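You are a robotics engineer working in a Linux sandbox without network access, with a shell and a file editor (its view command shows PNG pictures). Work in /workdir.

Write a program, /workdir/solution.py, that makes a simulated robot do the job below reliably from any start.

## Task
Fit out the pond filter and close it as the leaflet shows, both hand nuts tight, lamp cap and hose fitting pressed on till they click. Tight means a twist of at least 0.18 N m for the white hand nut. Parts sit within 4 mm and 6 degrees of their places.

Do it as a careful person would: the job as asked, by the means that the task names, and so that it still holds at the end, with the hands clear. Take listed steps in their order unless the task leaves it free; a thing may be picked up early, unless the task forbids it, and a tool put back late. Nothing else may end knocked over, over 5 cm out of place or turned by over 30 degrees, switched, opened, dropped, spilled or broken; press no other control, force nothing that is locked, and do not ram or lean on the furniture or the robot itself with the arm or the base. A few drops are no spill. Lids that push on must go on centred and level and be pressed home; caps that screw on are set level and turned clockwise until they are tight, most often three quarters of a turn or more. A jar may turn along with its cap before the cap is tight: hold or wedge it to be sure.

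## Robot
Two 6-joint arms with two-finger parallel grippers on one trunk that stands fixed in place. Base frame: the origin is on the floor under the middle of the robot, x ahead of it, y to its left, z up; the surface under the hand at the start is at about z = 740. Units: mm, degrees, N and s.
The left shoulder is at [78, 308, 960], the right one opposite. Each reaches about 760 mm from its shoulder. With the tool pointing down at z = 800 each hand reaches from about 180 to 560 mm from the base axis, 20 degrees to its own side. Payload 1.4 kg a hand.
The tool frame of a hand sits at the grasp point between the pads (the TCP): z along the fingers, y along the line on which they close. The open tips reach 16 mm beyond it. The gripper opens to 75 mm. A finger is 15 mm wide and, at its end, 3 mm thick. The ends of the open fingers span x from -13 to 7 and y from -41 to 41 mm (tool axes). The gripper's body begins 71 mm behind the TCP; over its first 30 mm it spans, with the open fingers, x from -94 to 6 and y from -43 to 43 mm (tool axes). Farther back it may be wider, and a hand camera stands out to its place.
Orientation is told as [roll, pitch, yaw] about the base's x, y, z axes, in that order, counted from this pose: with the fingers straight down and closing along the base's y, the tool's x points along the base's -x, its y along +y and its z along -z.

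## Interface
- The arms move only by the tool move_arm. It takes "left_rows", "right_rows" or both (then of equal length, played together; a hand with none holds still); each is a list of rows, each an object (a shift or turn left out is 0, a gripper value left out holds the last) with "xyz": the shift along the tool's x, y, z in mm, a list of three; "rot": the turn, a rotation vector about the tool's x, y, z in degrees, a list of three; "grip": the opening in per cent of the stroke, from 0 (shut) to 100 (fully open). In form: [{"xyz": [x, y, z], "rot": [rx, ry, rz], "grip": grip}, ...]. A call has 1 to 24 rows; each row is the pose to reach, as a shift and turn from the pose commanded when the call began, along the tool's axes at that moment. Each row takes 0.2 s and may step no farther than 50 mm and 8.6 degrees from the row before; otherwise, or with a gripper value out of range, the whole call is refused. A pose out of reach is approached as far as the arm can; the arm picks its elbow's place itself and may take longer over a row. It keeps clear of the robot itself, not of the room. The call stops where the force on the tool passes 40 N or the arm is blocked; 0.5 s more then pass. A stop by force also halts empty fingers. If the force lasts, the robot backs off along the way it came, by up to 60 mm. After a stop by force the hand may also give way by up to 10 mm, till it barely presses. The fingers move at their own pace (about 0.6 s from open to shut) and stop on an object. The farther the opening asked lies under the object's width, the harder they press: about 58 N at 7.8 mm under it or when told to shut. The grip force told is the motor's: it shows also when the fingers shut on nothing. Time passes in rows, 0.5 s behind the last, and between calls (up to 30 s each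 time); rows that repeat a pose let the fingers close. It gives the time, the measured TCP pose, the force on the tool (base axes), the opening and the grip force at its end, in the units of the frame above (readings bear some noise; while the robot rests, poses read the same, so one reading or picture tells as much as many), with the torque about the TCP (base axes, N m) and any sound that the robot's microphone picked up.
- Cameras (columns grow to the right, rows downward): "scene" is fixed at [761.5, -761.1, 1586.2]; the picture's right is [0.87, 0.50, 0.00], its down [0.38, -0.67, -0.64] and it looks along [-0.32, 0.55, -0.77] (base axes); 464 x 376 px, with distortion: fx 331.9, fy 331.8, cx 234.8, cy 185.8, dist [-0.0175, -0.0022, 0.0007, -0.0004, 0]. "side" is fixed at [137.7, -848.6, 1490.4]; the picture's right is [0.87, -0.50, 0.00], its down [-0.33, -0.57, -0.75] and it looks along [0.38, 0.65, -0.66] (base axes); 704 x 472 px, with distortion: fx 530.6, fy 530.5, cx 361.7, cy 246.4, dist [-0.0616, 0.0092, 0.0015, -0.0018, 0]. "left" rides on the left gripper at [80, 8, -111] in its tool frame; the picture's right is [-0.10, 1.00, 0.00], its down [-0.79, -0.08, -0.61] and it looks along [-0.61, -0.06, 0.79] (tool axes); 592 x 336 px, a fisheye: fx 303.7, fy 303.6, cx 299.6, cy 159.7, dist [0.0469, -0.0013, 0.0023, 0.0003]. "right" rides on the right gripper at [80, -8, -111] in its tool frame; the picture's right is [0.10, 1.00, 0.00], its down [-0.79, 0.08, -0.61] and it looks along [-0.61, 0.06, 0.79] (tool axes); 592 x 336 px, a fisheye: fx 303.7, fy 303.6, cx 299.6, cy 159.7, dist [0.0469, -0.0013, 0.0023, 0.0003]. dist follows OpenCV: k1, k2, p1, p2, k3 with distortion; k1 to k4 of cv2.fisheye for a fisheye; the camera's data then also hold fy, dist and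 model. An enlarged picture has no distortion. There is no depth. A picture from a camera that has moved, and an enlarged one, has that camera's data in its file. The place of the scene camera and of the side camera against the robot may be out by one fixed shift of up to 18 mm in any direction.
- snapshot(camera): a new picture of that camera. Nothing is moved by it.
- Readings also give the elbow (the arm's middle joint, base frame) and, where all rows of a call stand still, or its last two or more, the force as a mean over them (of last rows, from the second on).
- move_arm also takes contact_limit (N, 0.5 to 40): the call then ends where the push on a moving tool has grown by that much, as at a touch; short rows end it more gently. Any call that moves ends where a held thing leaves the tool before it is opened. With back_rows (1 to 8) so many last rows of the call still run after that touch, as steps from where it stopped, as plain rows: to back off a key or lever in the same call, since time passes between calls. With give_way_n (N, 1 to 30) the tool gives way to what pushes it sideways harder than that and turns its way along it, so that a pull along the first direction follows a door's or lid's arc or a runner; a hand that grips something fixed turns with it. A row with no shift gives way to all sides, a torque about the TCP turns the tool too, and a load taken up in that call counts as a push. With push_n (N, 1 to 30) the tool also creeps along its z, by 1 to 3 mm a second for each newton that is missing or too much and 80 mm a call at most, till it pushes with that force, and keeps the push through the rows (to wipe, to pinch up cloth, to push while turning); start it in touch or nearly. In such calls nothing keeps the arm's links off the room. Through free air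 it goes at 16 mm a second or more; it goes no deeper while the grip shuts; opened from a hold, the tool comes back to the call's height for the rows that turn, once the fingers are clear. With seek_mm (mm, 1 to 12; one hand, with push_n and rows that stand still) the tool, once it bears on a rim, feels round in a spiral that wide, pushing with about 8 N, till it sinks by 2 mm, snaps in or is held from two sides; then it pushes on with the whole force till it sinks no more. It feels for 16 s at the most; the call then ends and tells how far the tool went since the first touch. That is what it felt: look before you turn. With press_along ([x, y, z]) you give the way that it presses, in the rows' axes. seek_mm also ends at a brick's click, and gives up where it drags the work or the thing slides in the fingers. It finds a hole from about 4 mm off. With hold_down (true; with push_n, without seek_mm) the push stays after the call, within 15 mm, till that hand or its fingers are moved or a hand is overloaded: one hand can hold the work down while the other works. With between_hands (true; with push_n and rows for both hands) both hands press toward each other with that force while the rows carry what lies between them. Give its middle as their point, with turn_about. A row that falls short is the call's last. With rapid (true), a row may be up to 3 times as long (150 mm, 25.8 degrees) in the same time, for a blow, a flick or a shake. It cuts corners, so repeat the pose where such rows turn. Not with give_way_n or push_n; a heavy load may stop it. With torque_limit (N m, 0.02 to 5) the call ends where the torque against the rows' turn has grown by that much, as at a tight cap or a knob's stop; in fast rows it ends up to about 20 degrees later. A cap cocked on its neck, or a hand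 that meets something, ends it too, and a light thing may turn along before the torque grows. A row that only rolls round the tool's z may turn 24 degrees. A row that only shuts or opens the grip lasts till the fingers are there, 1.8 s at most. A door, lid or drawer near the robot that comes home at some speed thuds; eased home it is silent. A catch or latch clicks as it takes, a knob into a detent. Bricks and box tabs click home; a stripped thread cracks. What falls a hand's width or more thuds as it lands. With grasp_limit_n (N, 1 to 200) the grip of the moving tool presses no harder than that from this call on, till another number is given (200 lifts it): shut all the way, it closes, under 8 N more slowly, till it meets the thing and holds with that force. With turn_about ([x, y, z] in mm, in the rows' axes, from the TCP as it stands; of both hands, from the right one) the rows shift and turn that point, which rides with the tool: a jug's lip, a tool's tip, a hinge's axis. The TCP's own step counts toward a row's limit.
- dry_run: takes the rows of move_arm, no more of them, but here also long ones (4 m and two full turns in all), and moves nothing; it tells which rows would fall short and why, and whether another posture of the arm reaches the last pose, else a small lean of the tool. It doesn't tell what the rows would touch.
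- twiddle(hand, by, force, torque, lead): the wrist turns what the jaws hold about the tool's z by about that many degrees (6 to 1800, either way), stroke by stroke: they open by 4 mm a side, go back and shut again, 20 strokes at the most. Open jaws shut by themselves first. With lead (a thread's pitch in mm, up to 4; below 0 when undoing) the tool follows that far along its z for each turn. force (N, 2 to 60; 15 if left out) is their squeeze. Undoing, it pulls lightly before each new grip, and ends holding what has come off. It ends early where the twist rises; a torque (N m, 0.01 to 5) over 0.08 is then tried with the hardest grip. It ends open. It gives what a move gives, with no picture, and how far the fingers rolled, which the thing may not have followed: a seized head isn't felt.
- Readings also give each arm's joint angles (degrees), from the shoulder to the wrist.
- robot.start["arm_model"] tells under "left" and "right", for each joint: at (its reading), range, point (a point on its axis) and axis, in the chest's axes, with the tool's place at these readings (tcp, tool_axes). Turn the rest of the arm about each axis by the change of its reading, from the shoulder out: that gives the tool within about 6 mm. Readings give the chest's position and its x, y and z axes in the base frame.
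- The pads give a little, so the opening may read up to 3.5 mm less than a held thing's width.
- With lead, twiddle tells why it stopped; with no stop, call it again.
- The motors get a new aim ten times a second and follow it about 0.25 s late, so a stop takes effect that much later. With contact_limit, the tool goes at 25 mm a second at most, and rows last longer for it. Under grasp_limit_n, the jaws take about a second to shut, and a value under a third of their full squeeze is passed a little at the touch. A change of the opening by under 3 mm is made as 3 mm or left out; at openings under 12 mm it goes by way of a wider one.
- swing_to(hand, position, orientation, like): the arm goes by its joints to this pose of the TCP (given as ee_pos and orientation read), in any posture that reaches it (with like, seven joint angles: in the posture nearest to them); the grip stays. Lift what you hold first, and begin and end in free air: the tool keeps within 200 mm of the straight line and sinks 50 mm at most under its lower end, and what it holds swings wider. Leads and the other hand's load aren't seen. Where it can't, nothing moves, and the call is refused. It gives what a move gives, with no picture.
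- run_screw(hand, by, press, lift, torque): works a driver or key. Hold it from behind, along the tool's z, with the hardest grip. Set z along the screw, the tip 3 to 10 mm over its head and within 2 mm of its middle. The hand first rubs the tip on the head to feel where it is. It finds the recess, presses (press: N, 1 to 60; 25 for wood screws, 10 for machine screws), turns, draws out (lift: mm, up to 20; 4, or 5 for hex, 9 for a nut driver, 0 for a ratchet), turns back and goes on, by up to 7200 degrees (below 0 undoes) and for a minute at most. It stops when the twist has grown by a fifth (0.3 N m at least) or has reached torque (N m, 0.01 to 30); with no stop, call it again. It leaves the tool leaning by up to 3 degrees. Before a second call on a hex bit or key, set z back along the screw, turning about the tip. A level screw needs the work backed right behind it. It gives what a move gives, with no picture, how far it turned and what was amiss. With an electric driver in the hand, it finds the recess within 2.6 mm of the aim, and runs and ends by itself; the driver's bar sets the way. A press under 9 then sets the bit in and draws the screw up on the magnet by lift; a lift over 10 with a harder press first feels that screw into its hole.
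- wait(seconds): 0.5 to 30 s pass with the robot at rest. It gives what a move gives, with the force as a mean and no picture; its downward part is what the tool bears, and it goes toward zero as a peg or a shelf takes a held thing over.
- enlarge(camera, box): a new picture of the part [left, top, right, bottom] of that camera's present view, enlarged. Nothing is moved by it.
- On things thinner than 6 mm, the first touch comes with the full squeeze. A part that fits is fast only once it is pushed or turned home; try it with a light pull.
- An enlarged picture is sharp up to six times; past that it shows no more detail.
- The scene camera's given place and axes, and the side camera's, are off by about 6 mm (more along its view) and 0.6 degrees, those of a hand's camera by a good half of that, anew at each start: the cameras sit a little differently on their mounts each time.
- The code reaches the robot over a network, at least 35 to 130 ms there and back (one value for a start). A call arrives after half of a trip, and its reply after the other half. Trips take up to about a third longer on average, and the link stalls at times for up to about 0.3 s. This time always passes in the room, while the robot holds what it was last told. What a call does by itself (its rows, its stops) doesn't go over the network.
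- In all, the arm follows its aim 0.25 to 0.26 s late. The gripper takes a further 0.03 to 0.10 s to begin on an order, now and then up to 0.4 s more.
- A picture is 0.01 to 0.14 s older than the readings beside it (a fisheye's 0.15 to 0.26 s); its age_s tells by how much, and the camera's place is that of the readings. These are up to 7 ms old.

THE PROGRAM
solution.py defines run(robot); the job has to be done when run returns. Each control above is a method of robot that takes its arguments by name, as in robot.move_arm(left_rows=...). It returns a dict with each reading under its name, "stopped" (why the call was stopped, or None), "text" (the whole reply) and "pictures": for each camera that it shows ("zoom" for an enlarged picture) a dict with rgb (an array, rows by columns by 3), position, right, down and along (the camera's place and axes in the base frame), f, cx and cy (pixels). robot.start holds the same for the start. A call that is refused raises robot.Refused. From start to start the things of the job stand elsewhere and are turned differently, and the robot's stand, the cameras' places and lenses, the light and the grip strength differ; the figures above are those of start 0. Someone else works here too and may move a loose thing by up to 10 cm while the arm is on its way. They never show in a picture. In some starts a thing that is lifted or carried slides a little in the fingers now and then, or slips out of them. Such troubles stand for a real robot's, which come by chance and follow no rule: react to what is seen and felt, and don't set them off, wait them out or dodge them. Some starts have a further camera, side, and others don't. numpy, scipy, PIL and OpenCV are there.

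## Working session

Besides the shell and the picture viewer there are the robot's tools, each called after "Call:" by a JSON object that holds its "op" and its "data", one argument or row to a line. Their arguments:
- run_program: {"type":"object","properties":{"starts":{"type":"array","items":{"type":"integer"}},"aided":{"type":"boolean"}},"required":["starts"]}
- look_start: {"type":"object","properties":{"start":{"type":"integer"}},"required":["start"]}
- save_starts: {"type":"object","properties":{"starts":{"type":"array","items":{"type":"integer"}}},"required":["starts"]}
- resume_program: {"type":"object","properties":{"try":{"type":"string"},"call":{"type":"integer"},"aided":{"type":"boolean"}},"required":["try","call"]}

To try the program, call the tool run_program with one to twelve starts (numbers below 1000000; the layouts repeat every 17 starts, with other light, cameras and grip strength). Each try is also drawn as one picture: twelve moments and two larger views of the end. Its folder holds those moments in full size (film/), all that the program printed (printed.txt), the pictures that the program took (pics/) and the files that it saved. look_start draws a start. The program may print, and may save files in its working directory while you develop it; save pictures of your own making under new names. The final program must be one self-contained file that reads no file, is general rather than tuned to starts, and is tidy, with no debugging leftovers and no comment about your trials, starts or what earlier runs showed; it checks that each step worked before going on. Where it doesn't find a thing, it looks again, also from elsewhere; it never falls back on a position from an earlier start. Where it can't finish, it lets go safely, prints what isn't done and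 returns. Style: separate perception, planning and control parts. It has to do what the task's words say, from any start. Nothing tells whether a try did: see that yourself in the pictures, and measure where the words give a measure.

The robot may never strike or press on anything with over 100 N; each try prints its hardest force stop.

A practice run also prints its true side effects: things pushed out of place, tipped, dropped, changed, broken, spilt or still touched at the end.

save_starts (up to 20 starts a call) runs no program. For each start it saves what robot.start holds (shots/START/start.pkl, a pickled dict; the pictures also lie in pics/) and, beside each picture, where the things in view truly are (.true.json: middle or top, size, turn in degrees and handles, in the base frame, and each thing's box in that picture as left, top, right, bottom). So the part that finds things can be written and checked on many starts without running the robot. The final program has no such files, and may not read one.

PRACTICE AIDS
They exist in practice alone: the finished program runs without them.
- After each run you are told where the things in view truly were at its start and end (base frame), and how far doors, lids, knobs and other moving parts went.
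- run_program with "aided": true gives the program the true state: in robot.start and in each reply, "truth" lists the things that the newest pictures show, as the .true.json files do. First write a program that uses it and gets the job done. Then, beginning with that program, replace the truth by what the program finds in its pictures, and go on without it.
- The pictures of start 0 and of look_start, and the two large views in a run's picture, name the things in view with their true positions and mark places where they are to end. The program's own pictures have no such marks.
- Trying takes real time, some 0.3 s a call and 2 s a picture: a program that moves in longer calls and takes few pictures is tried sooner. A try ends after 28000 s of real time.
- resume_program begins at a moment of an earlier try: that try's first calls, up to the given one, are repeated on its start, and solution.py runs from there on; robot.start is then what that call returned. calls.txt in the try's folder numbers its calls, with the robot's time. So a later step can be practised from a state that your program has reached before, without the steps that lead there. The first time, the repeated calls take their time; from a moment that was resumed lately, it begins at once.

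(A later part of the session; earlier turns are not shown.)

```bash
cd /workdir; ls; wc -l src/*; cat tools/build.sh; cat tools/final.py
```

```text
__pycache__
backups
dev.json
exp
pics
runs
shots
solution.py
src
start0
tools
view
   102 src/a_head.py
    95 src/a_kinematics.py
   156 src/b_solids.py
    65 src/c_robot.py
   177 src/c_things.py
   294 src/d_vision.py
   147 src/e_filter.py
   176 src/f_map.py
   247 src/g_search.py
   418 src/h_plan.py
    37 src/h_tasks.py
   247 src/i_arm.py
    79 src/j_rig.py
   274 src/k_handling.py
    81 src/k_screwing.py
   181 src/l_job.py
  2776 total
#!/bin/bash
cd /workdir; cat src/*.py "$@" > solution.py; python3 -m py_compile solution.py
import glob,re,ast,sys,collections
s=''.join(open(f).read() for f in sorted(glob.glob('/workdir/src/*.py')))
s=re.sub(r'(?m)^ *note\(.*\n','',s)
assert 'note' not in s
t=ast.parse(s)
for i,l in enumerate(s.split('\n'),1):
    if len(l)>120: print('long',i,l[:60])
words=collections.Counter(re.findall(r'\w+',s))
for n in ast.walk(t):
    name=getattr(n,'name',None) if isinstance(n,(ast.FunctionDef,ast.ClassDef,ast.alias)) else n.id if isinstance(n,ast.Name) and isinstance(n.ctx,ast.Store) else n.attr if isinstance(n,ast.Attribute) and isinstance(n.ctx,ast.Store) else None
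    if name and words[name]==1 and not name.startswith('_'): print('unused',name)
for f in ast.walk(t):
    if isinstance(f,ast.FunctionDef):
        st={n.id for n in ast.walk(f) if isinstance(n,ast.Name) and isinstance(n.ctx,ast.Store)}|{a.arg for a in f.args.args}
        ld={n.id for n in ast.walk(f) if isinstance(n,ast.Name) and isinstance(n.ctx,ast.Load)}
        if st-ld-{'_','self'}: print('unused local',f.name,st-ld-{'_','self'})
loads={n.attr for n in ast.walk(t) if isinstance(n,ast.Attribute) and isinstance(n.ctx,ast.Load)}
print('write-only attrs',{n.attr for n in ast.walk(t) if isinstance(n,ast.Attribute) and isinstance(n.ctx,ast.Store)}-loads)
import builtins
defined={n.id for n in ast.walk(t) if isinstance(n,ast.Name) and isinstance(n.ctx,ast.Store)}|{getattr(n,'name',None) for n in ast.walk(t)}|{n.arg for n in ast.walk(t) if isinstance(n,ast.arg)}|set(dir(builtins))|{'np'}
print('undefined',{n.id for n in ast.walk(t) if isinstance(n,ast.Name)}-defined)
open(sys.argv[1] if len(sys.argv)>1 else '/tmp/final.py','w').write(s); print(len(s.split('\n')),'lines')
```

```bash
cd /workdir; cat src/a_head.py src/a_kinematics.py src/b_solids.py
```

```text
"""Fits out the pond filter and closes it as its leaflet shows.

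The file has four parts: the shapes of the things, perception (model fitting in pictures and a
filter that keeps the map and the arms' calibration), planning (grasps and free paths) and
control (the arms, and the steps of the job). Lengths are in mm, angles in radians.
"""
import collections
import contextlib
import copy
import functools
import itertools

import cv2
import numpy as np
from scipy.sparse.csgraph import dijkstra
from scipy.spatial import ConvexHull
from scipy.spatial.transform import Rotation

# ======================================================================================
# Geometry
# ======================================================================================

DEG = np.pi / 180
X, Y, Z = np.eye(3)
FINGERS_DOWN = np.diag([-1.0, 1.0, -1.0])


def rotation(vector):
    return cv2.Rodrigues(np.array(vector, float))[0]


def rotation_vector(matrix):
    return Rotation.from_matrix(matrix).as_rotvec()


def pose(place=(0, 0, 0), turn=None):
    result = np.eye(4)
    result[:3, 3] = place
    if turn is not None:
        result[:3, :3] = turn
    return result


def upright(place, yaw=0.0):
    return pose(place, rotation(Z * yaw))


def inverse(frame):
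    return pose(-frame[:3, :3].T @ frame[:3, 3], frame[:3, :3].T)


def apply(frame, points):
    return np.asarray(points) @ frame[:3, :3].T + frame[:3, 3]


def shifted(frame, shift):
    return pose(frame[:3, 3] + shift, frame[:3, :3])


def nudged(frame, step):
    """The frame, shifted and turned by a six-vector along its own axes."""
    return frame @ pose(step[:3], rotation(step[3:]))


def step_between(start, end):
    relative = inverse(start) @ end
    return np.r_[relative[:3, 3], rotation_vector(relative[:3, :3])]


def blend(start, end, share):
    turn = rotation_vector(start[:3, :3].T @ end[:3, :3])
    return pose(start[:3, 3] + share * (end[:3, 3] - start[:3, 3]), start[:3, :3] @ rotation(share * turn))


def adjoint(frame):
    """Maps a small step along the frame's axes to the same step along its parent's axes."""
    result = np.kron(np.eye(2), frame[:3, :3])
    result[:3, 3:] = np.cross(frame[:3, 3], frame[:3, :3].T).T
    return result


def unit(vectors):
    return vectors / np.maximum(np.linalg.norm(vectors, axis=-1, keepdims=True), 1e-9)


def yaw_of(frame):
    return np.arctan2(frame[1, 0], frame[0, 0])


def angle_between(a, b):
    return np.arccos(np.clip(unit(a) @ unit(b), -1, 1))


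def tool_pose(place, yaw, tilt=0.0):
    """A hand that heads along yaw, its fingers tilted from straight down toward that heading."""
    return pose(place, rotation(Z * yaw) @ rotation(-Y * tilt) @ FINGERS_DOWN)


def spread(lengths, angles):
    """Covariance of a step, from standard deviations in mm and in degrees."""
    return np.diag(np.r_[np.broadcast_to(lengths, 3), np.broadcast_to(angles, 3) * DEG] ** 2)


def turns(axis, angles):
    """Rotation matrices about one axis, for an array of angles."""
    cross = np.cross(np.eye(3), axis)
    angles = np.asarray(angles)[..., None, None]
    return np.eye(3) + np.sin(angles) * cross + (1 - np.cos(angles)) * (cross @ cross)


def wrapped(angles):
    return (angles + np.pi) % (2 * np.pi) - np.pi


class Chain:
    """An arm's kinematics. Its angles count from the posture with the upper arm up and the hand ahead."""

    ZERO = np.array([0, 0, 90, 0, 90, 0]) * DEG
    AXES = np.array([Z, Y, Y, Y, Z, X])
    TOOL = np.column_stack([-Z, Y, X])
    LEAST_BEND = 7 * DEG
    SHYNESS = np.array([0, 0, 8, 0, 0, 0]) * DEG

    def __init__(self, model, chest):
        ranges = np.array(model["range"]) * DEG
        self.used = np.flatnonzero(ranges[:, 1] > ranges[:, 0])
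        motion, points, axes = np.eye(4), [], []
        for joint, zero in zip(self.used, self.ZERO):
            point, axis = np.add(model["point"][joint], chest), unit(np.array(model["axis"][joint]))
            points.append(apply(motion, point))
            axes.append(motion[:3, :3] @ axis)
            motion = motion @ pose(point, rotation(axis * (zero - model["at"][joint] * DEG))) @ pose(-point)
        self.signs = np.sign((axes * self.AXES).sum(1))
        self.base = np.r_[points[0][:2], points[1][2]]
        wrist = (points[4][0], 0, points[5][2])
        path = [self.base, *points[1:4], wrist, wrist, apply(motion, np.add(model["tcp"], chest))]
        self.links = np.diff(path, axis=0) * [1, 0, 1]
        self.upper, self.fore = (complex(link[0], link[2]) for link in self.links[1:3])
        self.limits = np.sort((ranges[self.used] - self.ZERO[:, None]) * self.signs[:, None], axis=1)
        self.limits[2, 0] = self.LEAST_BEND - np.angle(self.upper / self.fore)

    def frames(self, angles):
        """The frames of the six joints and of the tool, for one posture or for many."""
        angles = np.asarray(angles)
        result = np.zeros(angles.shape[:-1] + (7, 4, 4))
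        result[..., 3, 3] = 1
        turn, place = np.eye(3), self.base
        for joint in range(6):
            turn = turn @ turns(self.AXES[joint], angles[..., joint])
            result[..., joint, :3, :3], result[..., joint, :3, 3] = turn, place
            place = place + turn @ self.links[joint]
        result[..., 6, :3, :3], result[..., 6, :3, 3] = turn @ self.TOOL, place
        return result

    def tool(self, angles):
        return self.frames(angles)[..., 6, :, :]

    def jacobian(self, angles):
        """The tool's step along its own axes for each joint's turn."""
        frames = self.frames(angles)
        axes = np.einsum("jab,jb->ja", frames[:6, :3, :3], self.AXES)
        shifts = np.cross(axes, frames[6, :3, 3] - frames[:6, :3, 3])
        return np.vstack([(shifts @ frames[6, :3, :3]).T, (axes @ frames[6, :3, :3]).T])

    def levers(self, angles, point):
        """How fast a point of the tool rises with each joint's turn."""
        frames = self.frames(angles)
        axes = np.einsum("jab,jb->ja", frames[:6, :3, :3], self.AXES)
        return np.cross(axes, apply(frames[6], point) - frames[:6, :3, 3])[:, 2]

    def solve(self, tools):
        """The posture, elbow up, for one tool pose or for many. Check it with room()."""
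        hand = tools[..., :3, :3] @ self.TOOL.T
        wrist = tools[..., :3, 3] - hand @ self.links[5] - self.base
        heading = np.arctan2(wrist[..., 1], wrist[..., 0])
        hand = turns(Z, -heading) @ hand
        pitch = np.arctan2(-hand[..., 2, 0], hand[..., 0, 0])
        reach = (np.hypot(wrist[..., 0], wrist[..., 1]) - self.links[0, 0] + 1j * wrist[..., 2]
                 - self.links[3, 0] * np.exp(-1j * pitch))
        cosine = (abs(reach) ** 2 - abs(self.upper) ** 2 - abs(self.fore) ** 2) / (2 * abs(self.upper * self.fore))
        elbow = np.arccos(np.clip(cosine, -1, 1)) - np.angle(self.upper / self.fore)
        shoulder = np.angle((self.upper + self.fore * np.exp(-1j * elbow)) / reach)
        return np.stack([heading, shoulder, elbow, wrapped(pitch - shoulder - elbow),
                         np.arcsin(np.clip(hand[..., 1, 0], -1, 1)), np.arctan2(-hand[..., 1, 2], hand[..., 1, 1])], -1)

    def room(self, angles):
        """The angle by which the posture keeps clear of the joints' limits and of a straight elbow."""
        return np.minimum(angles - self.limits[:, 0] - self.SHYNESS, self.limits[:, 1] - angles).min(-1)

    def read(self, joint_readings, tool):
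        """The posture that agrees best with the rounded readings of the joints and of the tool."""
        angles = (np.array(joint_readings)[self.used] * DEG - self.ZERO) * self.signs
        weights = 1 / np.r_[[0.08] * 3, [0.06 * DEG] * 3]
        rows = np.vstack([self.jacobian(angles) * weights[:, None], np.eye(6) / (0.05 * DEG)])
        misses = np.r_[step_between(self.tool(angles), tool) * weights, np.zeros(6)]
        return angles + np.linalg.lstsq(rows, misses, rcond=None)[0]


# ======================================================================================
# Shapes
# ======================================================================================

EDGE_SPACING = 1.5


class Solid:
    """A convex piece of one material, with points along those edges that a camera may see."""

    frame = np.eye(4)

    def __init__(self, corners, material, lines=(), sharp=True):
        self.corners = np.array(corners, float)
        self.material = material
        self.sharp = sharp
        hull = ConvexHull(self.corners)
        planes, self.volume = np.unique(hull.equations.round(6), axis=0), hull.volume
        self.normals, self.offsets = planes[:, :3], -planes[:, 3]
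        self.centre = (self.corners.min(0) + self.corners.max(0)) / 2
        self.radius = np.linalg.norm(self.corners - self.centre, axis=1).max()
        self.lines = [self.along(*line) for line in lines]

    @staticmethod
    def along(start, end):
        count = max(2, int(np.linalg.norm(end - start) / EDGE_SPACING))
        shares = (np.arange(count)[:, None] + 0.5) / count
        return np.c_[start + shares * (end - start), np.tile((end - start) / count, (count, 1))]

    def moved(self, frame):
        other, turn = copy.copy(self), frame[:3, :3].T
        other.corners, other.centre = apply(frame, self.corners), apply(frame, self.centre)
        other.normals, other.frame = self.normals @ turn, frame @ self.frame
        other.offsets = self.offsets + other.normals @ frame[:3, 3]
        other.lines = [np.c_[apply(frame, line[:, :3]), line[:, 3:] @ turn] for line in self.lines]
        return other

    def edges(self, eye):
        """Rows of a point and the way to the next point."""
        return self.lines

    def distance(self, points):
        return (points @ self.normals.T - self.offsets).max(-1)


class Box(Solid):
    def __init__(self, xs, ys, zs, material, frame=np.eye(4), sharp=True):
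        self.low, self.high = np.sort(np.array([xs, ys, zs], float)).T
        self.frame = frame
        corners = np.array(list(itertools.product(xs, ys, zs)), float)
        pairs = [apply(frame, pair) for pair in itertools.combinations(corners, 2) if (pair[0] != pair[1]).sum() == 1]
        super().__init__(apply(frame, corners), material, pairs, sharp)

    def distance(self, points):
        points = apply(inverse(self.frame), points)
        beyond = np.maximum(self.low - points, points - self.high)
        return np.linalg.norm(np.maximum(beyond, 0), axis=-1) + np.minimum(beyond.max(-1), 0)


class Blunt(Box):
    """A box with softened edges, of which only the outline can be seen."""

    def edges(self, eye):
        facing = self.normals @ eye > self.offsets
        return [line for line in self.lines if facing[abs(self.normals @ line[0, :3] - self.offsets) < 1e-2].sum() == 1]


class Round(Solid):
    """A cylinder or a cone's frustum about the z of its frame."""

    def __init__(self, radii, zs, material, frame=np.eye(4), sharp=True):
        self.radii, self.zs, self.frame = np.broadcast_to(radii, 2).astype(float), zs, frame
        super().__init__(np.vstack([self.circle(r, z, 24)[:, :3] for r, z in zip(self.radii, zs)]), material,
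                         sharp=sharp)
        self.lines = [self.circle(r, z, max(16, int(2 * np.pi * r / EDGE_SPACING))) for r, z in zip(self.radii, zs)]

    def circle(self, radius, z, count):
        angles = np.arange(count) * 2 * np.pi / count
        out = np.c_[np.cos(angles), np.sin(angles), np.zeros(count)] * radius
        return np.c_[apply(self.frame, out + Z * z), np.cross(Z, out) @ self.frame[:3, :3].T * 2 * np.pi / count]

    def edges(self, eye):
        eye = apply(inverse(self.frame), eye)
        radius_at_eye = self.radii[0] + np.diff(self.radii)[0] * (eye[2] - self.zs[0]) / np.diff(self.zs)[0]
        cosine = radius_at_eye / max(np.hypot(*eye[:2]), 1e-6)
        outline = []
        for side in (-1, 1) if abs(cosine) < 1 else ():
            angle = np.arctan2(eye[1], eye[0]) + side * np.arccos(cosine)
            ends = [(r * np.cos(angle), r * np.sin(angle), z) for r, z in zip(self.radii, self.zs)]
            outline.append(self.along(*apply(self.frame, ends)))
        return self.lines + outline

    def distance(self, points):
        local = apply(inverse(self.frame), points)
        out = np.hypot(local[..., 0], local[..., 1]) - self.radii.max()
        up = np.maximum(self.zs[0] - local[..., 2], local[..., 2] - self.zs[1])
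        return np.hypot(np.maximum(out, 0), np.maximum(up, 0)) + np.minimum(np.maximum(out, up), 0)


class Shape:
    """Solids that move as one. Marks are seen, like print or the mouth of a hole, but not felt."""

    def __init__(self, solids, marks=()):
        self.solids, self.marks = list(solids), list(marks)
        self.seen = self.solids + self.marks
        self.corners = np.vstack([solid.corners for solid in self.solids])
        self.low, self.high = self.corners.min(0), self.corners.max(0)
        self.centre = (self.low + self.high) / 2
        self.radius = np.linalg.norm(self.corners - self.centre, axis=1).max()

    def edges(self, eye):
        return np.vstack([line for solid in self.seen if solid.sharp for line in solid.edges(eye)])

    def distance(self, points):
        return np.min([solid.distance(points) for solid in self.solids], axis=0)

    def joined(self, other, frame):
        return Shape(self.solids + [solid.moved(frame) for solid in other.solids],
                     self.marks + [mark.moved(frame) for mark in other.marks])

    def cloud(self):
        """Points spread over its surface."""
        axes = [np.linspace(low, high, int((high - low) / 16) + 2) for low, high in zip(self.low, self.high)]
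        points = np.stack(np.meshgrid(*axes), -1).reshape(-1, 3)
        corners = np.vstack([solid.corners[::3 if len(solid.corners) > 8 else 1] for solid in self.solids])
        return np.vstack([points[abs(self.distance(points)) < 2], corners])

    def weight_centre(self):
        return np.average([solid.centre for solid in self.solids], axis=0, weights=[s.volume for s in self.solids])

    def rests(self):
        """The poses, standing first, in which it can lie on a top when it is tipped about its y."""
        profile, centre = self.corners[:, ::2], self.weight_centre[::2]
        hull, result = ConvexHull(profile), [np.eye(4)]
        for ends, (x, z, offset) in sorted(zip(hull.simplices, hull.equations), key=lambda side: side[1][1]):
            along = (profile[ends] - centre) @ [z, -x]
            if x > -1e-6 and z > -0.5 and min(along.max(), -along.min()) > max(2, -0.1 * (centre @ [x, z] + offset)):
                result.append(pose(-offset * Z, rotation(Y * np.arctan2(x, -z))))
        return result


def at(x, y=0.0):
    return pose((x, y, 0))


def both(half):
    return -half, half


def mouth(radius, z, frame=np.eye(4)):
    return Round(radius, (z - 0.05, z + 0.05), "any", frame)
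```

```bash
cd /workdir; cat src/c_robot.py src/c_things.py; cat src/h_tasks.py
```

```text
# The finger's profile in the tool's axes: z, thickness, and x of its slanted edge.
FINGER = ((16, 2, -5), (13, 2.5, -8), (0, 4.5, -19), (-16, 8.2, -34), (-34, 16, -46), (-50, 22.7, -75), (-62, 24, -94))
FINGER_BACK = 7.0
STROKE, HARDEST_GRIP = 75.0, 200
HAND_WEIGHT_AT = (-40, 0, -130)
PAD_MIDDLE, FINGERTIP = np.array([-2.0, 0.0, 6.0]), np.array([0.0, 0.0, 16.0])


@functools.lru_cache(maxsize=64)
def hand_shape(opening):
    solids = [Box((-94, 9), both(42), (-95, -62), "hand", sharp=False),
              Round(29, (-200, -95), "hand", at(-44), sharp=False),
              Box((-15, 68), both(9), (-128, -118), "hand", sharp=False),
              Box((68, 102), both(22), (-138, -100), "hand", sharp=False)]
    for side in (-1, 1):
        rings = []
        for z, thickness, front in FINGER:
            back, inner = min(FINGER_BACK, 21.6 - z), side * (opening / 2 + 0.1)
            rings.append(np.array([(back, inner, z), (back, inner + side * thickness, z),
                                   (front, inner + side * thickness, z), (front, inner + side * 1.2 * (z < 0), z)]))
        for lower, upper in zip(rings, rings[1:]):
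            lines = [(lower[1], upper[1]), (lower[3], upper[3])] if upper[0, 2] > -60 else []
            tip = [(lower[0], lower[1]), (lower[0], lower[3])] if lower is rings[0] else []
            solids.append(Solid(np.vstack([lower, upper]), "hand", lines + tip))
        solids.append(Box((-94, 9), (side * opening / 2, side * (opening / 2 + 25)), (-74, -60), "hand", sharp=False))
    return Shape(solids)


@functools.lru_cache(maxsize=64)
def hand_balls(opening):
    """Rows of a centre and a radius, in the tool's axes, that together fill the hand."""
    balls = [(x, y, -80, 16) for x in (-80, -56, -32, -6) for y in (-28, 0, 28)]
    balls += [(-44, 0, z, 31) for z in (-108, -135)] + [(-80, 0, -102, 18)]
    balls += [(87, y, -120, 17) for y in both(7)] + [(x, 0, -122, 11) for x in (0, 20, 40, 60)]
    levels, thicknesses, fronts = np.array(FINGER[::-1], float).T
    for z, count in ((14.5, 3), (9, 4), (2, 5), (-6, 5), (-16, 5), (-27, 4), (-40, 4), (-59, 5)):
        radius = np.interp(z, levels, thicknesses) / 2 + 0.3
        for x in np.linspace(np.interp(z, levels, fronts) + radius, FINGER_BACK - radius + 0.5, count):
            balls += [(x, y, z, radius) for y in both(opening / 2 + radius)]
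    for x, out, z in ((-43, 13.5, -34), (-58, 17, -43), (-73, 20, -52), (-91, 22, -63), (5, 13.5, -34), (5, 22, -58),
                      (5, 22, -70)):
        balls += [(x, y, z, 3.5) for y in both(opening / 2 + out)]
    return np.array(balls, float)


def rod(start, end, radius, material):
    way = np.subtract(end, start)
    across = unit(np.cross(way, Y))
    frame = pose(start, np.column_stack([across, np.cross(unit(way), across), unit(way)]))
    return Round(radius, (0, np.linalg.norm(way)), material, frame, sharp=False)


# By the number of the joint that carries them: the arm's links as seen, and balls that fill them.
LINK_SHAPES = {1: Shape([rod((0, 0, -30), (0, 0, 300), 38, "any")]),
               2: Shape([rod((-20, 0, 55), (275, 0, 60), 36, "any")]),
               3: Shape([rod((-10, 0, 0), (60, 0, 0), 34, "hand"), rod((74, 0, -30), (74, 0, 98), 34, "hand")])}
LINK_BALLS = {1: np.array([(0, 0, z, 48) for z in (140, 200, 264)], float),
              2: np.array([(x, 0, 60, 42) for x in (20, 65, 110, 155, 200, 245)], float),
              3: np.array([(74, 0, 0, 42), (74, 0, 68, 45)], float)}
TRUNK = Shape([Box((-100, 162), both(420), (793, 857), "hand", sharp=False),
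               Round(45, (857, 1700), "hand", sharp=False)]
              + [Round(55, (857, 1000), "hand", at(60, y), sharp=False) for y in both(300)])
# The map may lie a little off the base frame, so the trunk may hide more than it should.
TRUNK_IN_VIEW = Shape(TRUNK.solids + [Box((162, 185), both(420), (793, 857), "any", sharp=False)])

TABLE_Z, TABLE_SIZE = 740.0, np.array([712.0, 1218.0])
FLOOR, RIM, LID_TOP, THREAD_TOP, STUD_TOP = 8.0, 108.4, 113.4, 121.0, 128.0
STUD_X, INLET_X, OUTLET_X, ROW_Y = 142.0, -95.0, 84.0, 45.0
DIVIDER_XS = (-64.0, 41.0)
PAD_XS = (-44.5, -11.5, 21.5)
ALONG_X = rotation(Y * 90 * DEG)


def tank_shape():
    solids = [Box(both(125), both(75), (5.2, FLOOR), "tank"),
              Round(13.6, (125, 151), "black", pose((0, 0, 31.2), ALONG_X))]
    marks = [Box(both(75.1), (-75.1, -75), zs, material) for zs, material in (((32, 62), "label"), ((62, 82), "any"))]
    marks += [Round(10.5, (FLOOR, 21.2), "grey", at(OUTLET_X))]
    marks += [Round(radii, zs, "grey", at(INLET_X, y))
              for radii, zs in ((4.05, (FLOOR, 34.6)), ((4.05, 1.85), (34.6, 40.4))) for y in (-ROW_Y, 0, ROW_Y)]
    for side in (-1, 1):
        solids += [Box(both(125), (70 * side, 75 * side), (5.2, 108), "tank"),
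                   Box((120 * side, 125 * side), both(75), (5.2, 108), "tank"),
                   Blunt(both(155.9), (72 * side, 78.9 * side), (102.7, 109.2), "tank"),
                   Blunt((122 * side, 155.9 * side), both(78.9), (102.7, 109.2), "tank"),
                   Round(4, (109.2, 127.7), "steel", at(STUD_X * side))]
        ribs = [(x + 4 * way, 1.65, 96) for x in DIVIDER_XS for way in (-1, 1)] + [(-28, 2.6, 80), (5, 2.6, 80)]
        marks += [Box((x - half, x + half), (64.1 * side, 72 * side), (FLOOR, top), "tank") for x, half, top in ribs]
        socket = at(OUTLET_X, ROW_Y * side)
        marks += [Round(23.9, (FLOOR, 20), "tank", socket), mouth(21.4, 20, socket)]
    return Shape(solids, marks)


def lid_shape():
    return Shape([Box(both(156), both(79), (0, 5), "lid"),
                  Box(both(45), both(7.3), (5, 28.5), "lid"),
                  Round(15, (5, 12.2), "yellow", at(INLET_X)),
                  Round(16, (5, 16), "purple", at(OUTLET_X))],
                 [mouth(10.5, 12.2, at(INLET_X)), mouth(12.5, 16, at(OUTLET_X))]
                 + [mouth(5, 5, at(x)) for x in both(STUD_X)])


def divider_shape(colour, slits):
    return Shape([Box(both(2), both(68.8), (0, 87.8), colour)],
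                 [Box(both(2.1), both(52), slits, "any", sharp=False)])


def pad_shape(colour):
    return Shape([Box(both(12.7), both(68), (0, 3.5), "dark"),
                  Box(both(12.8), both(67.8), (3.5, 68.4), colour),
                  Box(both(4.8), both(68.2), (68.4, 72), "dark"),
                  Box(both(4.7), both(19.6), (72, 93), colour + " tab")])


def brush_shape():
    return Shape([Round(19, (0, 3), "black"), Round(18.6, (3, 65), "black", sharp=False),
                  Round(15, (65, 68), "black"), Round(11, (68, 70), "dark"),
                  Round(7.55, (70, 90.7), "white"), Round((7.55, 6.4), (90.7, 92), "white")])


def cartridge_shape(colour):
    return Shape([Round(21, (0, 8.3), colour), Round(20.7, (8.3, 62), "any", sharp=False),
                  Round(21, (62, 67), colour), Round(8, (67, 90.6), colour)])


def standpipe_shape():
    return Shape([Round(14.9, (0, 87.3), "pipe")], [mouth(10.8, 87.3)])


def lamp_shape():
    return Shape([Round(7, (0, 81.6), "glass"), Round(12, (81.6, 105), "white")])


def nut_shape():
    angles = np.linspace(-22.5, 22.5, 7) * DEG
    radii, ways = 14.25 + 0.75 * np.cos(8 * angles), turns(Z, angles)[:, :, 0]
    rings = [(radii - inset)[:, None] * ways + z * Z for inset, z in ((0, 6), (0, 17), (1.45, 18.5))]
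    lines = [pair for ring in rings for pair in zip(ring, ring[1:])]
    lobe = Solid(np.vstack(rings + [6 * Z, 18.5 * Z]), "white", lines)
    lobes = [lobe.moved(upright((0, 0, 0), yaw)) for yaw in np.arange(0, 360, 45) * DEG]
    return Shape([Round(8.4, (0, 6), "any")] + lobes, [mouth(4.1, 18.5)])


def cap_shape():
    return Shape([Round(19.9, (0, 30), "purple"), Round((19.9, 17.9), (30, 32), "purple")])


def fitting_shape():
    barbs = [Round((11.7, 10.4), zs, "yellow") for zs in ((26.2, 33.2), (33.2, 40.2), (40.2, 48))]
    body = [Round(10, (0, 12), "yellow"), Round(17, (12, 18), "yellow"), Round(10.6, (18, 26.2), "yellow")]
    return Shape(body + barbs, [mouth(7.2, 0), mouth(7, 48)])


def rack_shape():
    rails = [Box((x + 2.7 * side, x + 10 * side), both(49.8), (7.7, 29.7), "rack")
             for x in both(22) for side in (-1, 1)]
    return Shape([Box(both(36), (-128, 72), (0, 7.7), "rack"), Round(12.8, (7.7, 33.4), "rack", at(0, -110))] + rails)


def leaflet_shape():
    board = pose((0, 0, 3), rotation(Y * 30 * DEG))
    return Shape([Box((0, 188), both(208.5), (0, 3), "label"), Box((0, 3), both(208.5), (0, 301), "label", board)],
                 [Box((-0.1, 0), both(199), (10, 268), "any", board, sharp=False)])


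def table_shape():
    """The table, with its origin on the middle of its top, its two posts and the fence to its left."""
    posts = [Box((295, 356), (545 * side, 609 * side), (0, 1200), "any", sharp=False) for side in (-1, 1)]
    fence = Box((-900, 900), (680, 720), (-700, 1200), "any", sharp=False)
    return Shape([Box(*map(both, TABLE_SIZE / 2), (-30, 0), "wood"), fence] + posts)


BARE_TABLE = Shape([Box((190, 800), both(500), (TABLE_Z - 30, TABLE_Z), "wood", sharp=False)])


# Where the fingers may close on a part: along the y of a frame. With the part's width there, a cost,
# and how much nearer to their tips than the middle of the pads they take it.
Hold = collections.namedtuple("Hold", "frame width cost retreat", defaults=[0])


class Part:
    """A kind of thing. Its symmetry is the number of turns about its z that leave it the same (0: any).

    Pinches are holds that are only good enough to get it out of a cramped place.
    """

    def __init__(self, shape, symmetry=1, holds=(), squeeze=40, weight=0.4, yaws=None, pinches=()):
        self.shape, self.symmetry, self.squeeze, self.weight, self.yaws = shape, symmetry, squeeze, weight, yaws
        self.holds, self.pinches = holds, pinches
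        self.twins = self.twins_among(24)

    def twins_among(self, count):
        """The turns that leave it the same; so many of them if it is round."""
        return np.array([upright((0, 0, 0), yaw) for yaw in np.arange(0, 360, 360 / (self.symmetry or count)) * DEG])

    @property
    def rest_numbers(self):
        """Which of its shape's rests it may be found in."""
        return range(len(self.shape.rests) if self.holds else 1)

    def has_heading(self, frame):
        return self.symmetry > 0 or abs(frame[2, 2]) < 0.9

    def distinct_yaws(self, rest, step=10):
        if self.yaws is not None or not self.has_heading(rest):
            return np.zeros(1) if self.yaws is None else self.yaws
        return np.arange(0, 360 / (self.symmetry if abs(rest[2, 2]) > 0.9 else 1), step) * DEG


def on_axis(*rows):
    return [Hold(pose(Z * z), *rest) for z, *rest in rows]


def job_parts():
    """The things of the job, in the order in which they are best searched for."""
    across = 90 * DEG
    tab = [Hold(upright((0, 0, 85), across), 10, 0), Hold(pose((0, 0, 85)), 40, 1.5)]
    edge = [Hold(upright((0, y, 78), across), 4, abs(y) / 25) for y in (-30, 0, 30)]
    handle = [Hold(upright((x, 0, 19), yaw), 15, abs(x) / 12) for x in (-18, 0, 18) for yaw in (0, np.pi)]
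    cage = on_axis((82, 16, 0), (52, 42, 1.5))
    ends = [Hold(pose((0, 0, 24), rotation(X * across)), 48, 2, 4.5)]
    pinches = on_axis((15, 34, 1, 7), (10, 34, 2, 7), (20, 34, 2.5, 7), (30, 23, 1.5, 7), (2, 20, 2.5, 7))
    fitting = Part(fitting_shape(), 0, on_axis((33, 23, 0), (39, 23, 0, 4.5), (15, 34, 1), (4, 20, 1)) + ends,
                   pinches=pinches)
    brush = Part(brush_shape(), 0, on_axis((83, 15, 0)))
    nut = Part(nut_shape(), 8, [Hold(upright((0, 0, z), yaw * DEG), 30, cost + yaw / 30)
                                for z, cost in ((15.5, 0), (18, 0.7)) for yaw in (0, 22.5)])
    return {"table": Part(table_shape()), "tank": Part(tank_shape()), "lid": Part(lid_shape(), 1, handle, 58, 2.2),
            "leaflet": Part(leaflet_shape(), yaws=np.arange(-25, 26, 5) * DEG),
            **{colour + " pad": Part(pad_shape(colour), 2, tab) for colour in ("blue", "red", "green")},
            **{colour + " cartridge": Part(cartridge_shape(colour), 0, cage) for colour in ("orange", "purple")},
            "rack": Part(rack_shape()), "yellow divider": Part(divider_shape("yellow", (6, 42)), 2, edge),
            "white divider": Part(divider_shape("white", (44, 80)), 2, edge),
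            "lamp": Part(lamp_shape(), 0, on_axis((104.5, 24, 0))),
            "brush 1": brush, "brush 2": brush, "brush 3": brush,
            "standpipe": Part(standpipe_shape(), 0, on_axis((78, 30, 0), (55, 30, 1), (33, 30, 1), (10, 30, 1))),
            "lamp cap": Part(cap_shape(), 0, on_axis((20, 40, 0), (13, 40, 0.5))),
            "hose fitting": fitting, "nut 1": nut, "nut 2": nut}


IN_RACK = {"yellow divider": (-22, 0, 7.7), "white divider": (22, 0, 7.7), "lamp": (0, -110, 7.7)}


# ======================================================================================
# Planning: the leaflet's steps
# ======================================================================================


def seats(things):
    """The leaflet's steps in their order: each part with its station."""
    tank, lid = things["tank"], things["lid"]

    def inside(x, y, *gates, push=6.0):
        return Station(tank, pose((x, y, FLOOR)), RIM - FLOOR + 14, gates, push, 2)

    slot, bay = ((100, 2, 0.7), (89, 0.5, 3)), ((100, 2, 1), (89, 0.7, 3))
    pin, socket = ((100, 2.5, 2.5), (28, 0.8, 0.8)), ((100, 3, 2), (12, 0.7, 0.7))
    return {"yellow divider": inside(DIVIDER_XS[0], 0, *slot), "white divider": inside(DIVIDER_XS[1], 0, *slot),
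            **{f"brush {k + 1}": inside(INLET_X, y, *pin, push=10) for k, y in enumerate((ROW_Y, -ROW_Y, 0))},
            **{colour + " pad": inside(x, 0, *bay) for colour, x in zip(("blue", "red", "green"), PAD_XS)},
            "standpipe": inside(OUTLET_X, 0, (100, 3, 3), (13, 0.6, 0.6), push=20),
            "purple cartridge": inside(OUTLET_X, ROW_Y, *socket), "orange cartridge": inside(OUTLET_X, -ROW_Y, *socket),
            "lid": Station(tank, pose(Z * RIM), 34, ((STUD_TOP - RIM, 0.5, 0.5),), 6, 2),
            **{f"nut {k + 1}": Station(tank, pose((x, 0, THREAD_TOP)), 24, ((STUD_TOP - THREAD_TOP, 0.5, 0.5),), 4, 2)
               for k, x in enumerate(both(STUD_X))},
            "lamp": Station(lid, pose((OUTLET_X, 0, -76.6)), 105, ((81.6, 0.5, 0.5), (11, 0.7, 0.7)), 4, 2),
            "hose fitting": Station(lid, pose((INLET_X, 0, 0.2)), 28, ((12, 0.5, 0.5),), 42, 5, True),
            "lamp cap": Station(lid, pose((OUTLET_X, 0, 5)), 38, ((23.4, 1.5, 1.5), (11, 0.5, 0.5)), 16, 5, True)}


def spare_stations(things, name):
    """Raised places where a hand can leave a part to take it anew: across the open tank, or on the closed lid."""
    if name == "lid":
        yaws = np.arange(0, 360, 15) * DEG
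        return [Station(things["tank"], upright(Z * RIM, yaw), 34) for yaw in yaws if abs(np.sin(yaw)) > 0.7]
    if name == "hose fitting":
        return [Station(things["lid"], pose((x, y, 5)), 35, care=0.7) for x in (-118, -62, 52, 118) for y in both(35)]
    return []
```

```bash
cd /workdir; cat src/i_arm.py src/j_rig.py
```

```text
# ======================================================================================
# Control: one arm
# ======================================================================================

HOVER = 6.0
STIFFNESS = np.array([80, 80, 80, 10, 10, 10]) * 1000.0


class Trouble(Exception):
    """A step has not worked."""


class Moved(Trouble):
    """A thing is not where the map has it."""

    def __init__(self, thing):
        super().__init__(f"the {thing.name} is not where it was")
        self.thing = thing


class Unseen(Trouble):
    """A thing does not sit in the fingers as the map has it."""

    def __init__(self, thing):
        super().__init__(f"the {thing.name} can't be seen in the hand")


def persist(action, *arguments):
    """Tries up to three times."""
    for _ in range(2):
        with contextlib.suppress(Trouble):
            return action(*arguments)
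    return action(*arguments)


class Drag:
    """Learns how far each joint trails its command: backward, forward, with gravity's load, and with a payload."""

    def __init__(self, chain):
        self.chain = chain
        self.values = np.r_[np.r_[-0.5, -0.25, -0.8, -1.15, -1.15, -0.9, 0.5, -0.2, 0.5, 1.1, 1.15, 0.9] * DEG,
                            np.r_[0, 1.2, 0.5, 1.1, 1.1, 0] * DEG, 0]
        self.covariance = np.diag(np.r_[[0.2 * DEG] * 12, [0.15 * DEG] * 3, [0.5 * DEG] * 3, 0] ** 2)

    def terms(self, angles, ways):
        load = abs(self.chain.levers(angles, HAND_WEIGHT_AT)) / 300
        return np.c_[np.diag(1 - ways) / 2, np.diag(1 + ways) / 2, np.diag(ways * load),
                     self.chain.levers(angles, PAD_MIDDLE) / STIFFNESS]

    def lead(self, angles, ways=np.zeros(6)):
        return self.terms(angles, ways) @ self.values

    def bear(self, weight):
        self.values[-1], self.covariance[-1], self.covariance[:, -1] = weight, 0, 0
        self.covariance[-1, -1] = (0.4 * weight) ** 2

    def learn(self, angles, ways, misses):
        self.covariance[:12, :12] += np.diag(np.r_[ways < 0, ways > 0] * (0.06 * DEG) ** 2)
        terms = self.terms(angles, ways)[ways != 0]
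        gain = np.linalg.solve(terms @ self.covariance @ terms.T + np.eye(len(terms)) * (0.2 * DEG) ** 2,
                               terms @ self.covariance).T
        self.values += gain @ np.clip(misses[ways != 0], -0.7 * DEG, 0.7 * DEG)
        self.covariance -= gain @ terms @ self.covariance


class Arm:
    """Drives an arm joint by joint, with commands that lead by as much as friction holds back."""

    DEAD_BAND = 0.035 * DEG
    SCATTER = np.array([1.3, 1.1, 1.9, 0.9, 0.5, 0.2])

    def __init__(self, robot, world, limb):
        self.robot, self.world, self.limb, self.chain, self.name = robot, world, limb, limb.chain, limb.name
        self.drag = Drag(limb.chain)
        self.command, self.command_is_exact = limb.angles, False
        self.reply, self.clicked = None, False

    def wake(self):
        """Makes the commanded pose a known one, if it isn't. The hand must touch nothing."""
        if self.command_is_exact:
            return
        tool = self.chain.tool(self.limb.angles)
        angles = Rotation.from_matrix(tool[:3, :3] @ FINGERS_DOWN).as_euler("xyz", degrees=True)
        with contextlib.suppress(self.robot.Refused):
            reply = self.robot.swing_to(hand=self.name, position=tool[:3, 3].tolist(), orientation=angles.tolist(),
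                                        like=self.limb.readings)
            self.command, self.command_is_exact = self.limb.angles, True
            self.take(reply)
        note("wake", self.command_is_exact, (self.limb.angles - self.command) / DEG)

    def take(self, reply):
        self.reply = reply
        self.clicked |= any(sound in reply["text"] for sound in ("snap", "click"))
        for limb in self.world.limbs.values():
            limb.read(reply)
        if reply["stopped"]:
            self.command, self.command_is_exact = self.limb.angles, False
            raise Trouble(reply["stopped"])

    def load(self):
        """Force and torque on the tool, about the TCP and along the base's axes, in N and N mm."""
        force = self.reply.get(self.name + "_mean force", self.reply[self.name + "_wrist_force"])
        return np.r_[force, np.multiply(self.reply[self.name + "_wrist_torque"], 1000)]

    def slopes(self, point=np.zeros(3)):
        """How each joint's turn moves a point of the tool, along the base's axes."""
        turn = np.kron(np.eye(2), self.limb.frame[:3, :3])
        return turn @ adjoint(pose(-point)) @ self.chain.jacobian(self.limb.true_angles())

    def yielding(self, load, point=np.zeros(3)):
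        """How far the joints give way to a load on a point of the tool."""
        return self.slopes(point).T @ load / STIFFNESS

    def row_count(self, start, end, length, angle):
        step = step_between(self.chain.tool(start), self.chain.tool(end))
        return max(np.linalg.norm(step[:3]) / length, np.linalg.norm(step[3:]) / angle, abs(end - start).max() / angle)

    def send(self, commands, grip=None, **options):
        """Plays the postures as rows. If one falls short, the robot keeps its own command, and the rest is left."""
        postures = []
        for start, end in zip([self.command] + commands, commands):
            postures += list(np.linspace(start, end, int(self.row_count(start, end, 45, 8 * DEG)) + 2)[1:])
        for first in range(0, len(postures), 24):
            self.play(postures[first:first + 24], grip, **options)
            if "out of reach" in self.reply["text"]:
                self.command, self.command_is_exact = self.limb.angles, False
                self.wake()
                if self.row_count(self.limb.angles, postures[-1], 15, 6 * DEG) > 1:
                    raise Trouble("the arm does not get there")
                return

    def play(self, postures, grip, **options):
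        origin, rows = self.chain.tool(self.command), []
        for posture in postures:
            step = step_between(origin, self.chain.tool(posture))
            rows.append({"xyz": step[:3].tolist(), "rot": (step[3:] / DEG).tolist()})
            if grip is not None:
                rows[-1]["grip"] = float(np.clip(grip / STROKE * 100, 0, 100))
        try:
            reply = self.robot.move_arm(**{self.name + "_rows": rows}, **options)
        except self.robot.Refused as refusal:
            raise Trouble(f"a move was refused ({refusal})") from refusal
        self.command = postures[-1]
        self.take(reply)

    def follow(self, path, speed=1.0, grip=None, free=True, **options):
        """Moves through true postures and comes to rest. Free moves teach it the joints' friction."""
        offset = self.limb.angles - self.limb.readings_for(self.limb.true_angles())
        points = np.array([self.limb.angles] + [self.limb.readings_for(angles) + offset for angles in path])
        marks = np.cumsum([0] + [self.row_count(a, b, 36 * speed, 6.5 * DEG * speed) + 1e-6
                                 for a, b in zip(points, points[1:])])
        shares = np.linspace(0, 1, int(1.25 * marks[-1]) + 2)[1:]
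        shares = shares - 0.25 * np.sin(2 * np.pi * shares) / (2 * np.pi) + 0.3 * shares ** 3 * (1 - shares)
        rows = np.column_stack([np.interp(shares * marks[-1], marks, column) for column in points.T])
        ways, turned_at, commands = np.zeros(6), points[0].copy(), []
        for row in rows:
            moving = abs(row - turned_at) > self.DEAD_BAND
            ways[moving], turned_at[moving] = np.sign(row - turned_at)[moving], row[moving]
            commands.append(row + self.drag.lead(row, ways))
        if len(rows) > 3:
            self.limb.move_to(rows[-4])
        self.send(commands + [commands[-1]] * 3 + [rows[-1] + self.drag.lead(rows[-1])], grip, **options)
        if free:
            self.drag.learn(rows[-1], ways, rows[-1] - self.limb.angles)

    def slide(self, tool, speed=0.5, free=True, slack=4.0):
        """Moves straight to a true tool pose, or to within the slack of it."""
        start = self.limb.frame
        step = step_between(start, tool)
        count = int(max(np.linalg.norm(step[:3]) / 12, np.linalg.norm(step[3:]) / (4 * DEG))) + 1
        path = self.chain.solve(np.array([blend(start, tool, (k + 1) / count) for k in range(count)]))
        path = self.limb.within_limits(path)
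        if np.linalg.norm((self.chain.tool(path[-1]) - tool)[:3, 3]) > slack:
            raise Trouble("the arm does not reach that far")
        self.follow(path, speed, free=free)

    def rise(self, height):
        self.slide(shifted(self.limb.frame, height * Z), 0.45, free=False, slack=height)

    def settle(self, goal, point, tolerances, axes=np.eye(3), hover=0.0, tries=8):
        """Turns the fewest and steadiest joints until a point of the tool is near enough to where the goal has it.

        With hover, it aims at that height on the arc along which the shoulder alone brings the point to the goal.
        Gives what is still missing, in tolerances.
        """
        subsets = sorted(map(np.array, itertools.product((False, True), repeat=6)), key=self.SCATTER.__matmul__)[1:]
        for left in range(tries, -1, -1):
            slopes, here = self.slopes(point), self.limb.frame @ pose(point)
            miss = np.kron(np.eye(2), here[:3, :3]) @ step_between(here, goal @ pose(point))
            shear = np.eye(6)
            if hover:
                arc = slopes[:, 1] / slopes[2, 1]
                shear[:2, 2], miss = -arc[:2], miss + hover * arc
            weights = np.kron(np.eye(2), axes.T) @ shear / np.asarray(tolerances)[:, None]
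            note("settle", (weights @ miss).round(1))
            if abs(weights @ miss).max() < 1 or not left:
                return abs(weights @ miss).max()
            for joints in subsets:
                rows = weights @ slopes * joints
                change = np.linalg.solve(rows.T @ rows + np.eye(6) * 40, rows.T @ weights @ miss)
                if abs(weights @ (miss - slopes @ change)).max() < 0.75:
                    break
            self.follow([self.limb.within_limits(self.limb.true_angles() + change)], 0.4)

    def drop(self, depth, point):
        """Lowers a point of the tool by the shoulder alone, which leaves the other joints where friction holds them."""
        self.follow([self.limb.true_angles() - np.eye(6)[1] * depth / self.slopes(point)[2, 1]], 0.15, free=False)

    def press(self, force, point, for_click=False):
        """Presses straight down with a point of the tool, harder step by step, and eases off again."""
        for share in np.linspace(0, 1, int(force / (4 if for_click else 9)) + 2)[1:]:
            if for_click and (self.clicked or self.load()[2] > 34):
                break
            give = self.yielding(np.r_[-Z * force * share, 0, 0, 0], point)
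            command = self.limb.angles + give + self.drag.lead(self.limb.angles, np.clip(give / DEG, -1, 1))
            self.send(list(np.linspace(self.command, command, 4)[1:]) + [command] * 2)
            note("press", force * share, self.load().round(1), self.limb.frame[:3, 3])
        self.relax()
        self.limb.shake()

    def twist(self, axis, wanted, most):
        """Turns clockwise about a vertical axis, in small steps. Tells whether the twist has reached what is wanted."""
        start, readings = self.limb.frame, self.limb.angles - self.limb.true_angles()
        rates = np.linalg.solve(self.slopes(apply(inverse(start), axis)), np.r_[0, 0, 0, -Z])
        lead = self.drag.lead(self.limb.angles, np.clip(25 * rates, -1, 1))
        for angle in np.arange(1.5 * DEG, most, 1.5 * DEG):
            command = self.chain.solve(upright(axis, -angle) @ pose(-axis) @ start) + readings + lead
            self.send([(self.command + command) / 2] + [command] * 3)
            load = self.load()
            felt = load[5] + np.cross(self.limb.frame[:3, 3] - axis, load[:3])[2]
            note("twist", angle / DEG, (yaw_of(start) - yaw_of(self.limb.frame)) / DEG, felt)
            if felt > wanted:
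                break
        self.relax()
        return felt > wanted

    def relax(self):
        self.send(list(np.linspace(self.command, self.limb.angles + self.drag.lead(self.limb.angles), 3)[1:]))

    def open(self, opening):
        self.drag.bear(0)
        self.send([self.limb.angles + self.drag.lead(self.limb.angles)], opening)

    def shut(self, squeeze):
        self.send([self.command], 0, grasp_limit_n=squeeze)


# ======================================================================================
# Control: both arms and their cameras
# ======================================================================================

# Place, heading and tilt of the left hand; the right hand takes their mirror images.
PARK = (270, 380, 1050, -10, 15)
SURVEY = (PARK, (300, 150, 1030, -70, 5), (430, 80, 1030, -45, 20), (420, 210, 1050, -15, 20), (490, 340, 1040, 0, 28))
SECOND_SURVEY = ((250, 460, 1020, 25, 5), (250, 250, 990, -40, 0), (380, 30, 1015, -65, 22), (520, 160, 1040, -20, 33),
                 (440, 420, 1040, 25, 20))
WIDE_BOX = [80, 0, 520, 190]


class Rig:
    """Moves the arms through free air and takes the pictures."""

    def __init__(self, robot, world):
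        self.robot, self.world = robot, world
        self.arms = {limb: Arm(robot, world, limb) for limb in world.limbs.values()}
        self.lenses = {limb: robot.start["pictures"][name] for name, limb in world.limbs.items()}

    @staticmethod
    def posture(limb, x, y, z, yaw, tilt):
        side = np.sign(limb.chain.base[1])
        return limb.chain.solve(tool_pose((x, side * y, z), side * yaw * DEG, tilt * DEG))

    def shoot(self, limb, points=None):
        box = WIDE_BOX if points is None else fisheye_box(self.lenses[limb], limb.frame @ limb.mount.value, points)
        return self.world.picture(limb, self.robot.enlarge(camera=limb.name, box=box)["pictures"]["zoom"])

    def move(self, limb, posture, opening=None):
        """Takes an arm to a posture. False if there is no free way."""
        space, arm = Space(self.world, limb, opening), self.arms[limb]
        for clearance, speed in ((26, 1.0), (15, 0.6), (7, 0.35)):
            path = space.path(posture, clearance)
            if path is not None:
                arm.wake()
                arm.follow(path, speed, opening)
                return True
        return False

    def park(self, limb):
        posture = self.posture(limb, *PARK)
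        return abs(limb.true_angles() - posture).max() < 5 * DEG or self.move(limb, posture)

    def go(self, limb, postures, opening=None):
        """Takes an arm to the first of the postures. The other arm makes way for all of them."""
        space = Space(self.world, limb, opening)
        space.bodies = []
        if space.clearance(np.array(postures)).min() < 28 or not self.move(limb, postures[0], opening):
            if not (self.park(self.world.other(limb)) and self.move(limb, postures[0], opening)):
                raise Trouble("there is no free way")

    def view(self, limb, points, **wishes):
        """Brings a hand's camera to where it sees the points."""
        postures = viewpoint(self.world, limb, points, **wishes)
        return any(abs(posture - limb.true_angles()).max() < 1e-6 or self.move(limb, posture) for posture in postures)

    def look_round(self, middle, count):
        """Pictures of the surroundings of a place, from several sides."""
        points = middle + np.array([(x, y, z) for x in both(110) for y in both(110) for z in (0, 70)])
        pictures, sights = [], []
        limbs = sorted(self.arms, key=lambda limb: np.linalg.norm(limb.chain.base - middle))
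        for limb in (limbs[0], limbs[0], limbs[1], limbs[0], limbs[1])[:count]:
            if self.view(limb, points, unlike=sights, distance=320):
                pictures.append(self.shoot(limb, points))
                sights.append(middle - pictures[-1].frame[:3, 3])
        return pictures

    def survey(self, stations=SURVEY):
        pictures = []
        for limb in self.arms:
            for station in stations:
                if self.move(limb, self.posture(limb, *station)):
                    pictures.append(self.shoot(limb))
                    self.world.observe_fingers(pictures[-1])
            self.park(limb)
        return pictures
```

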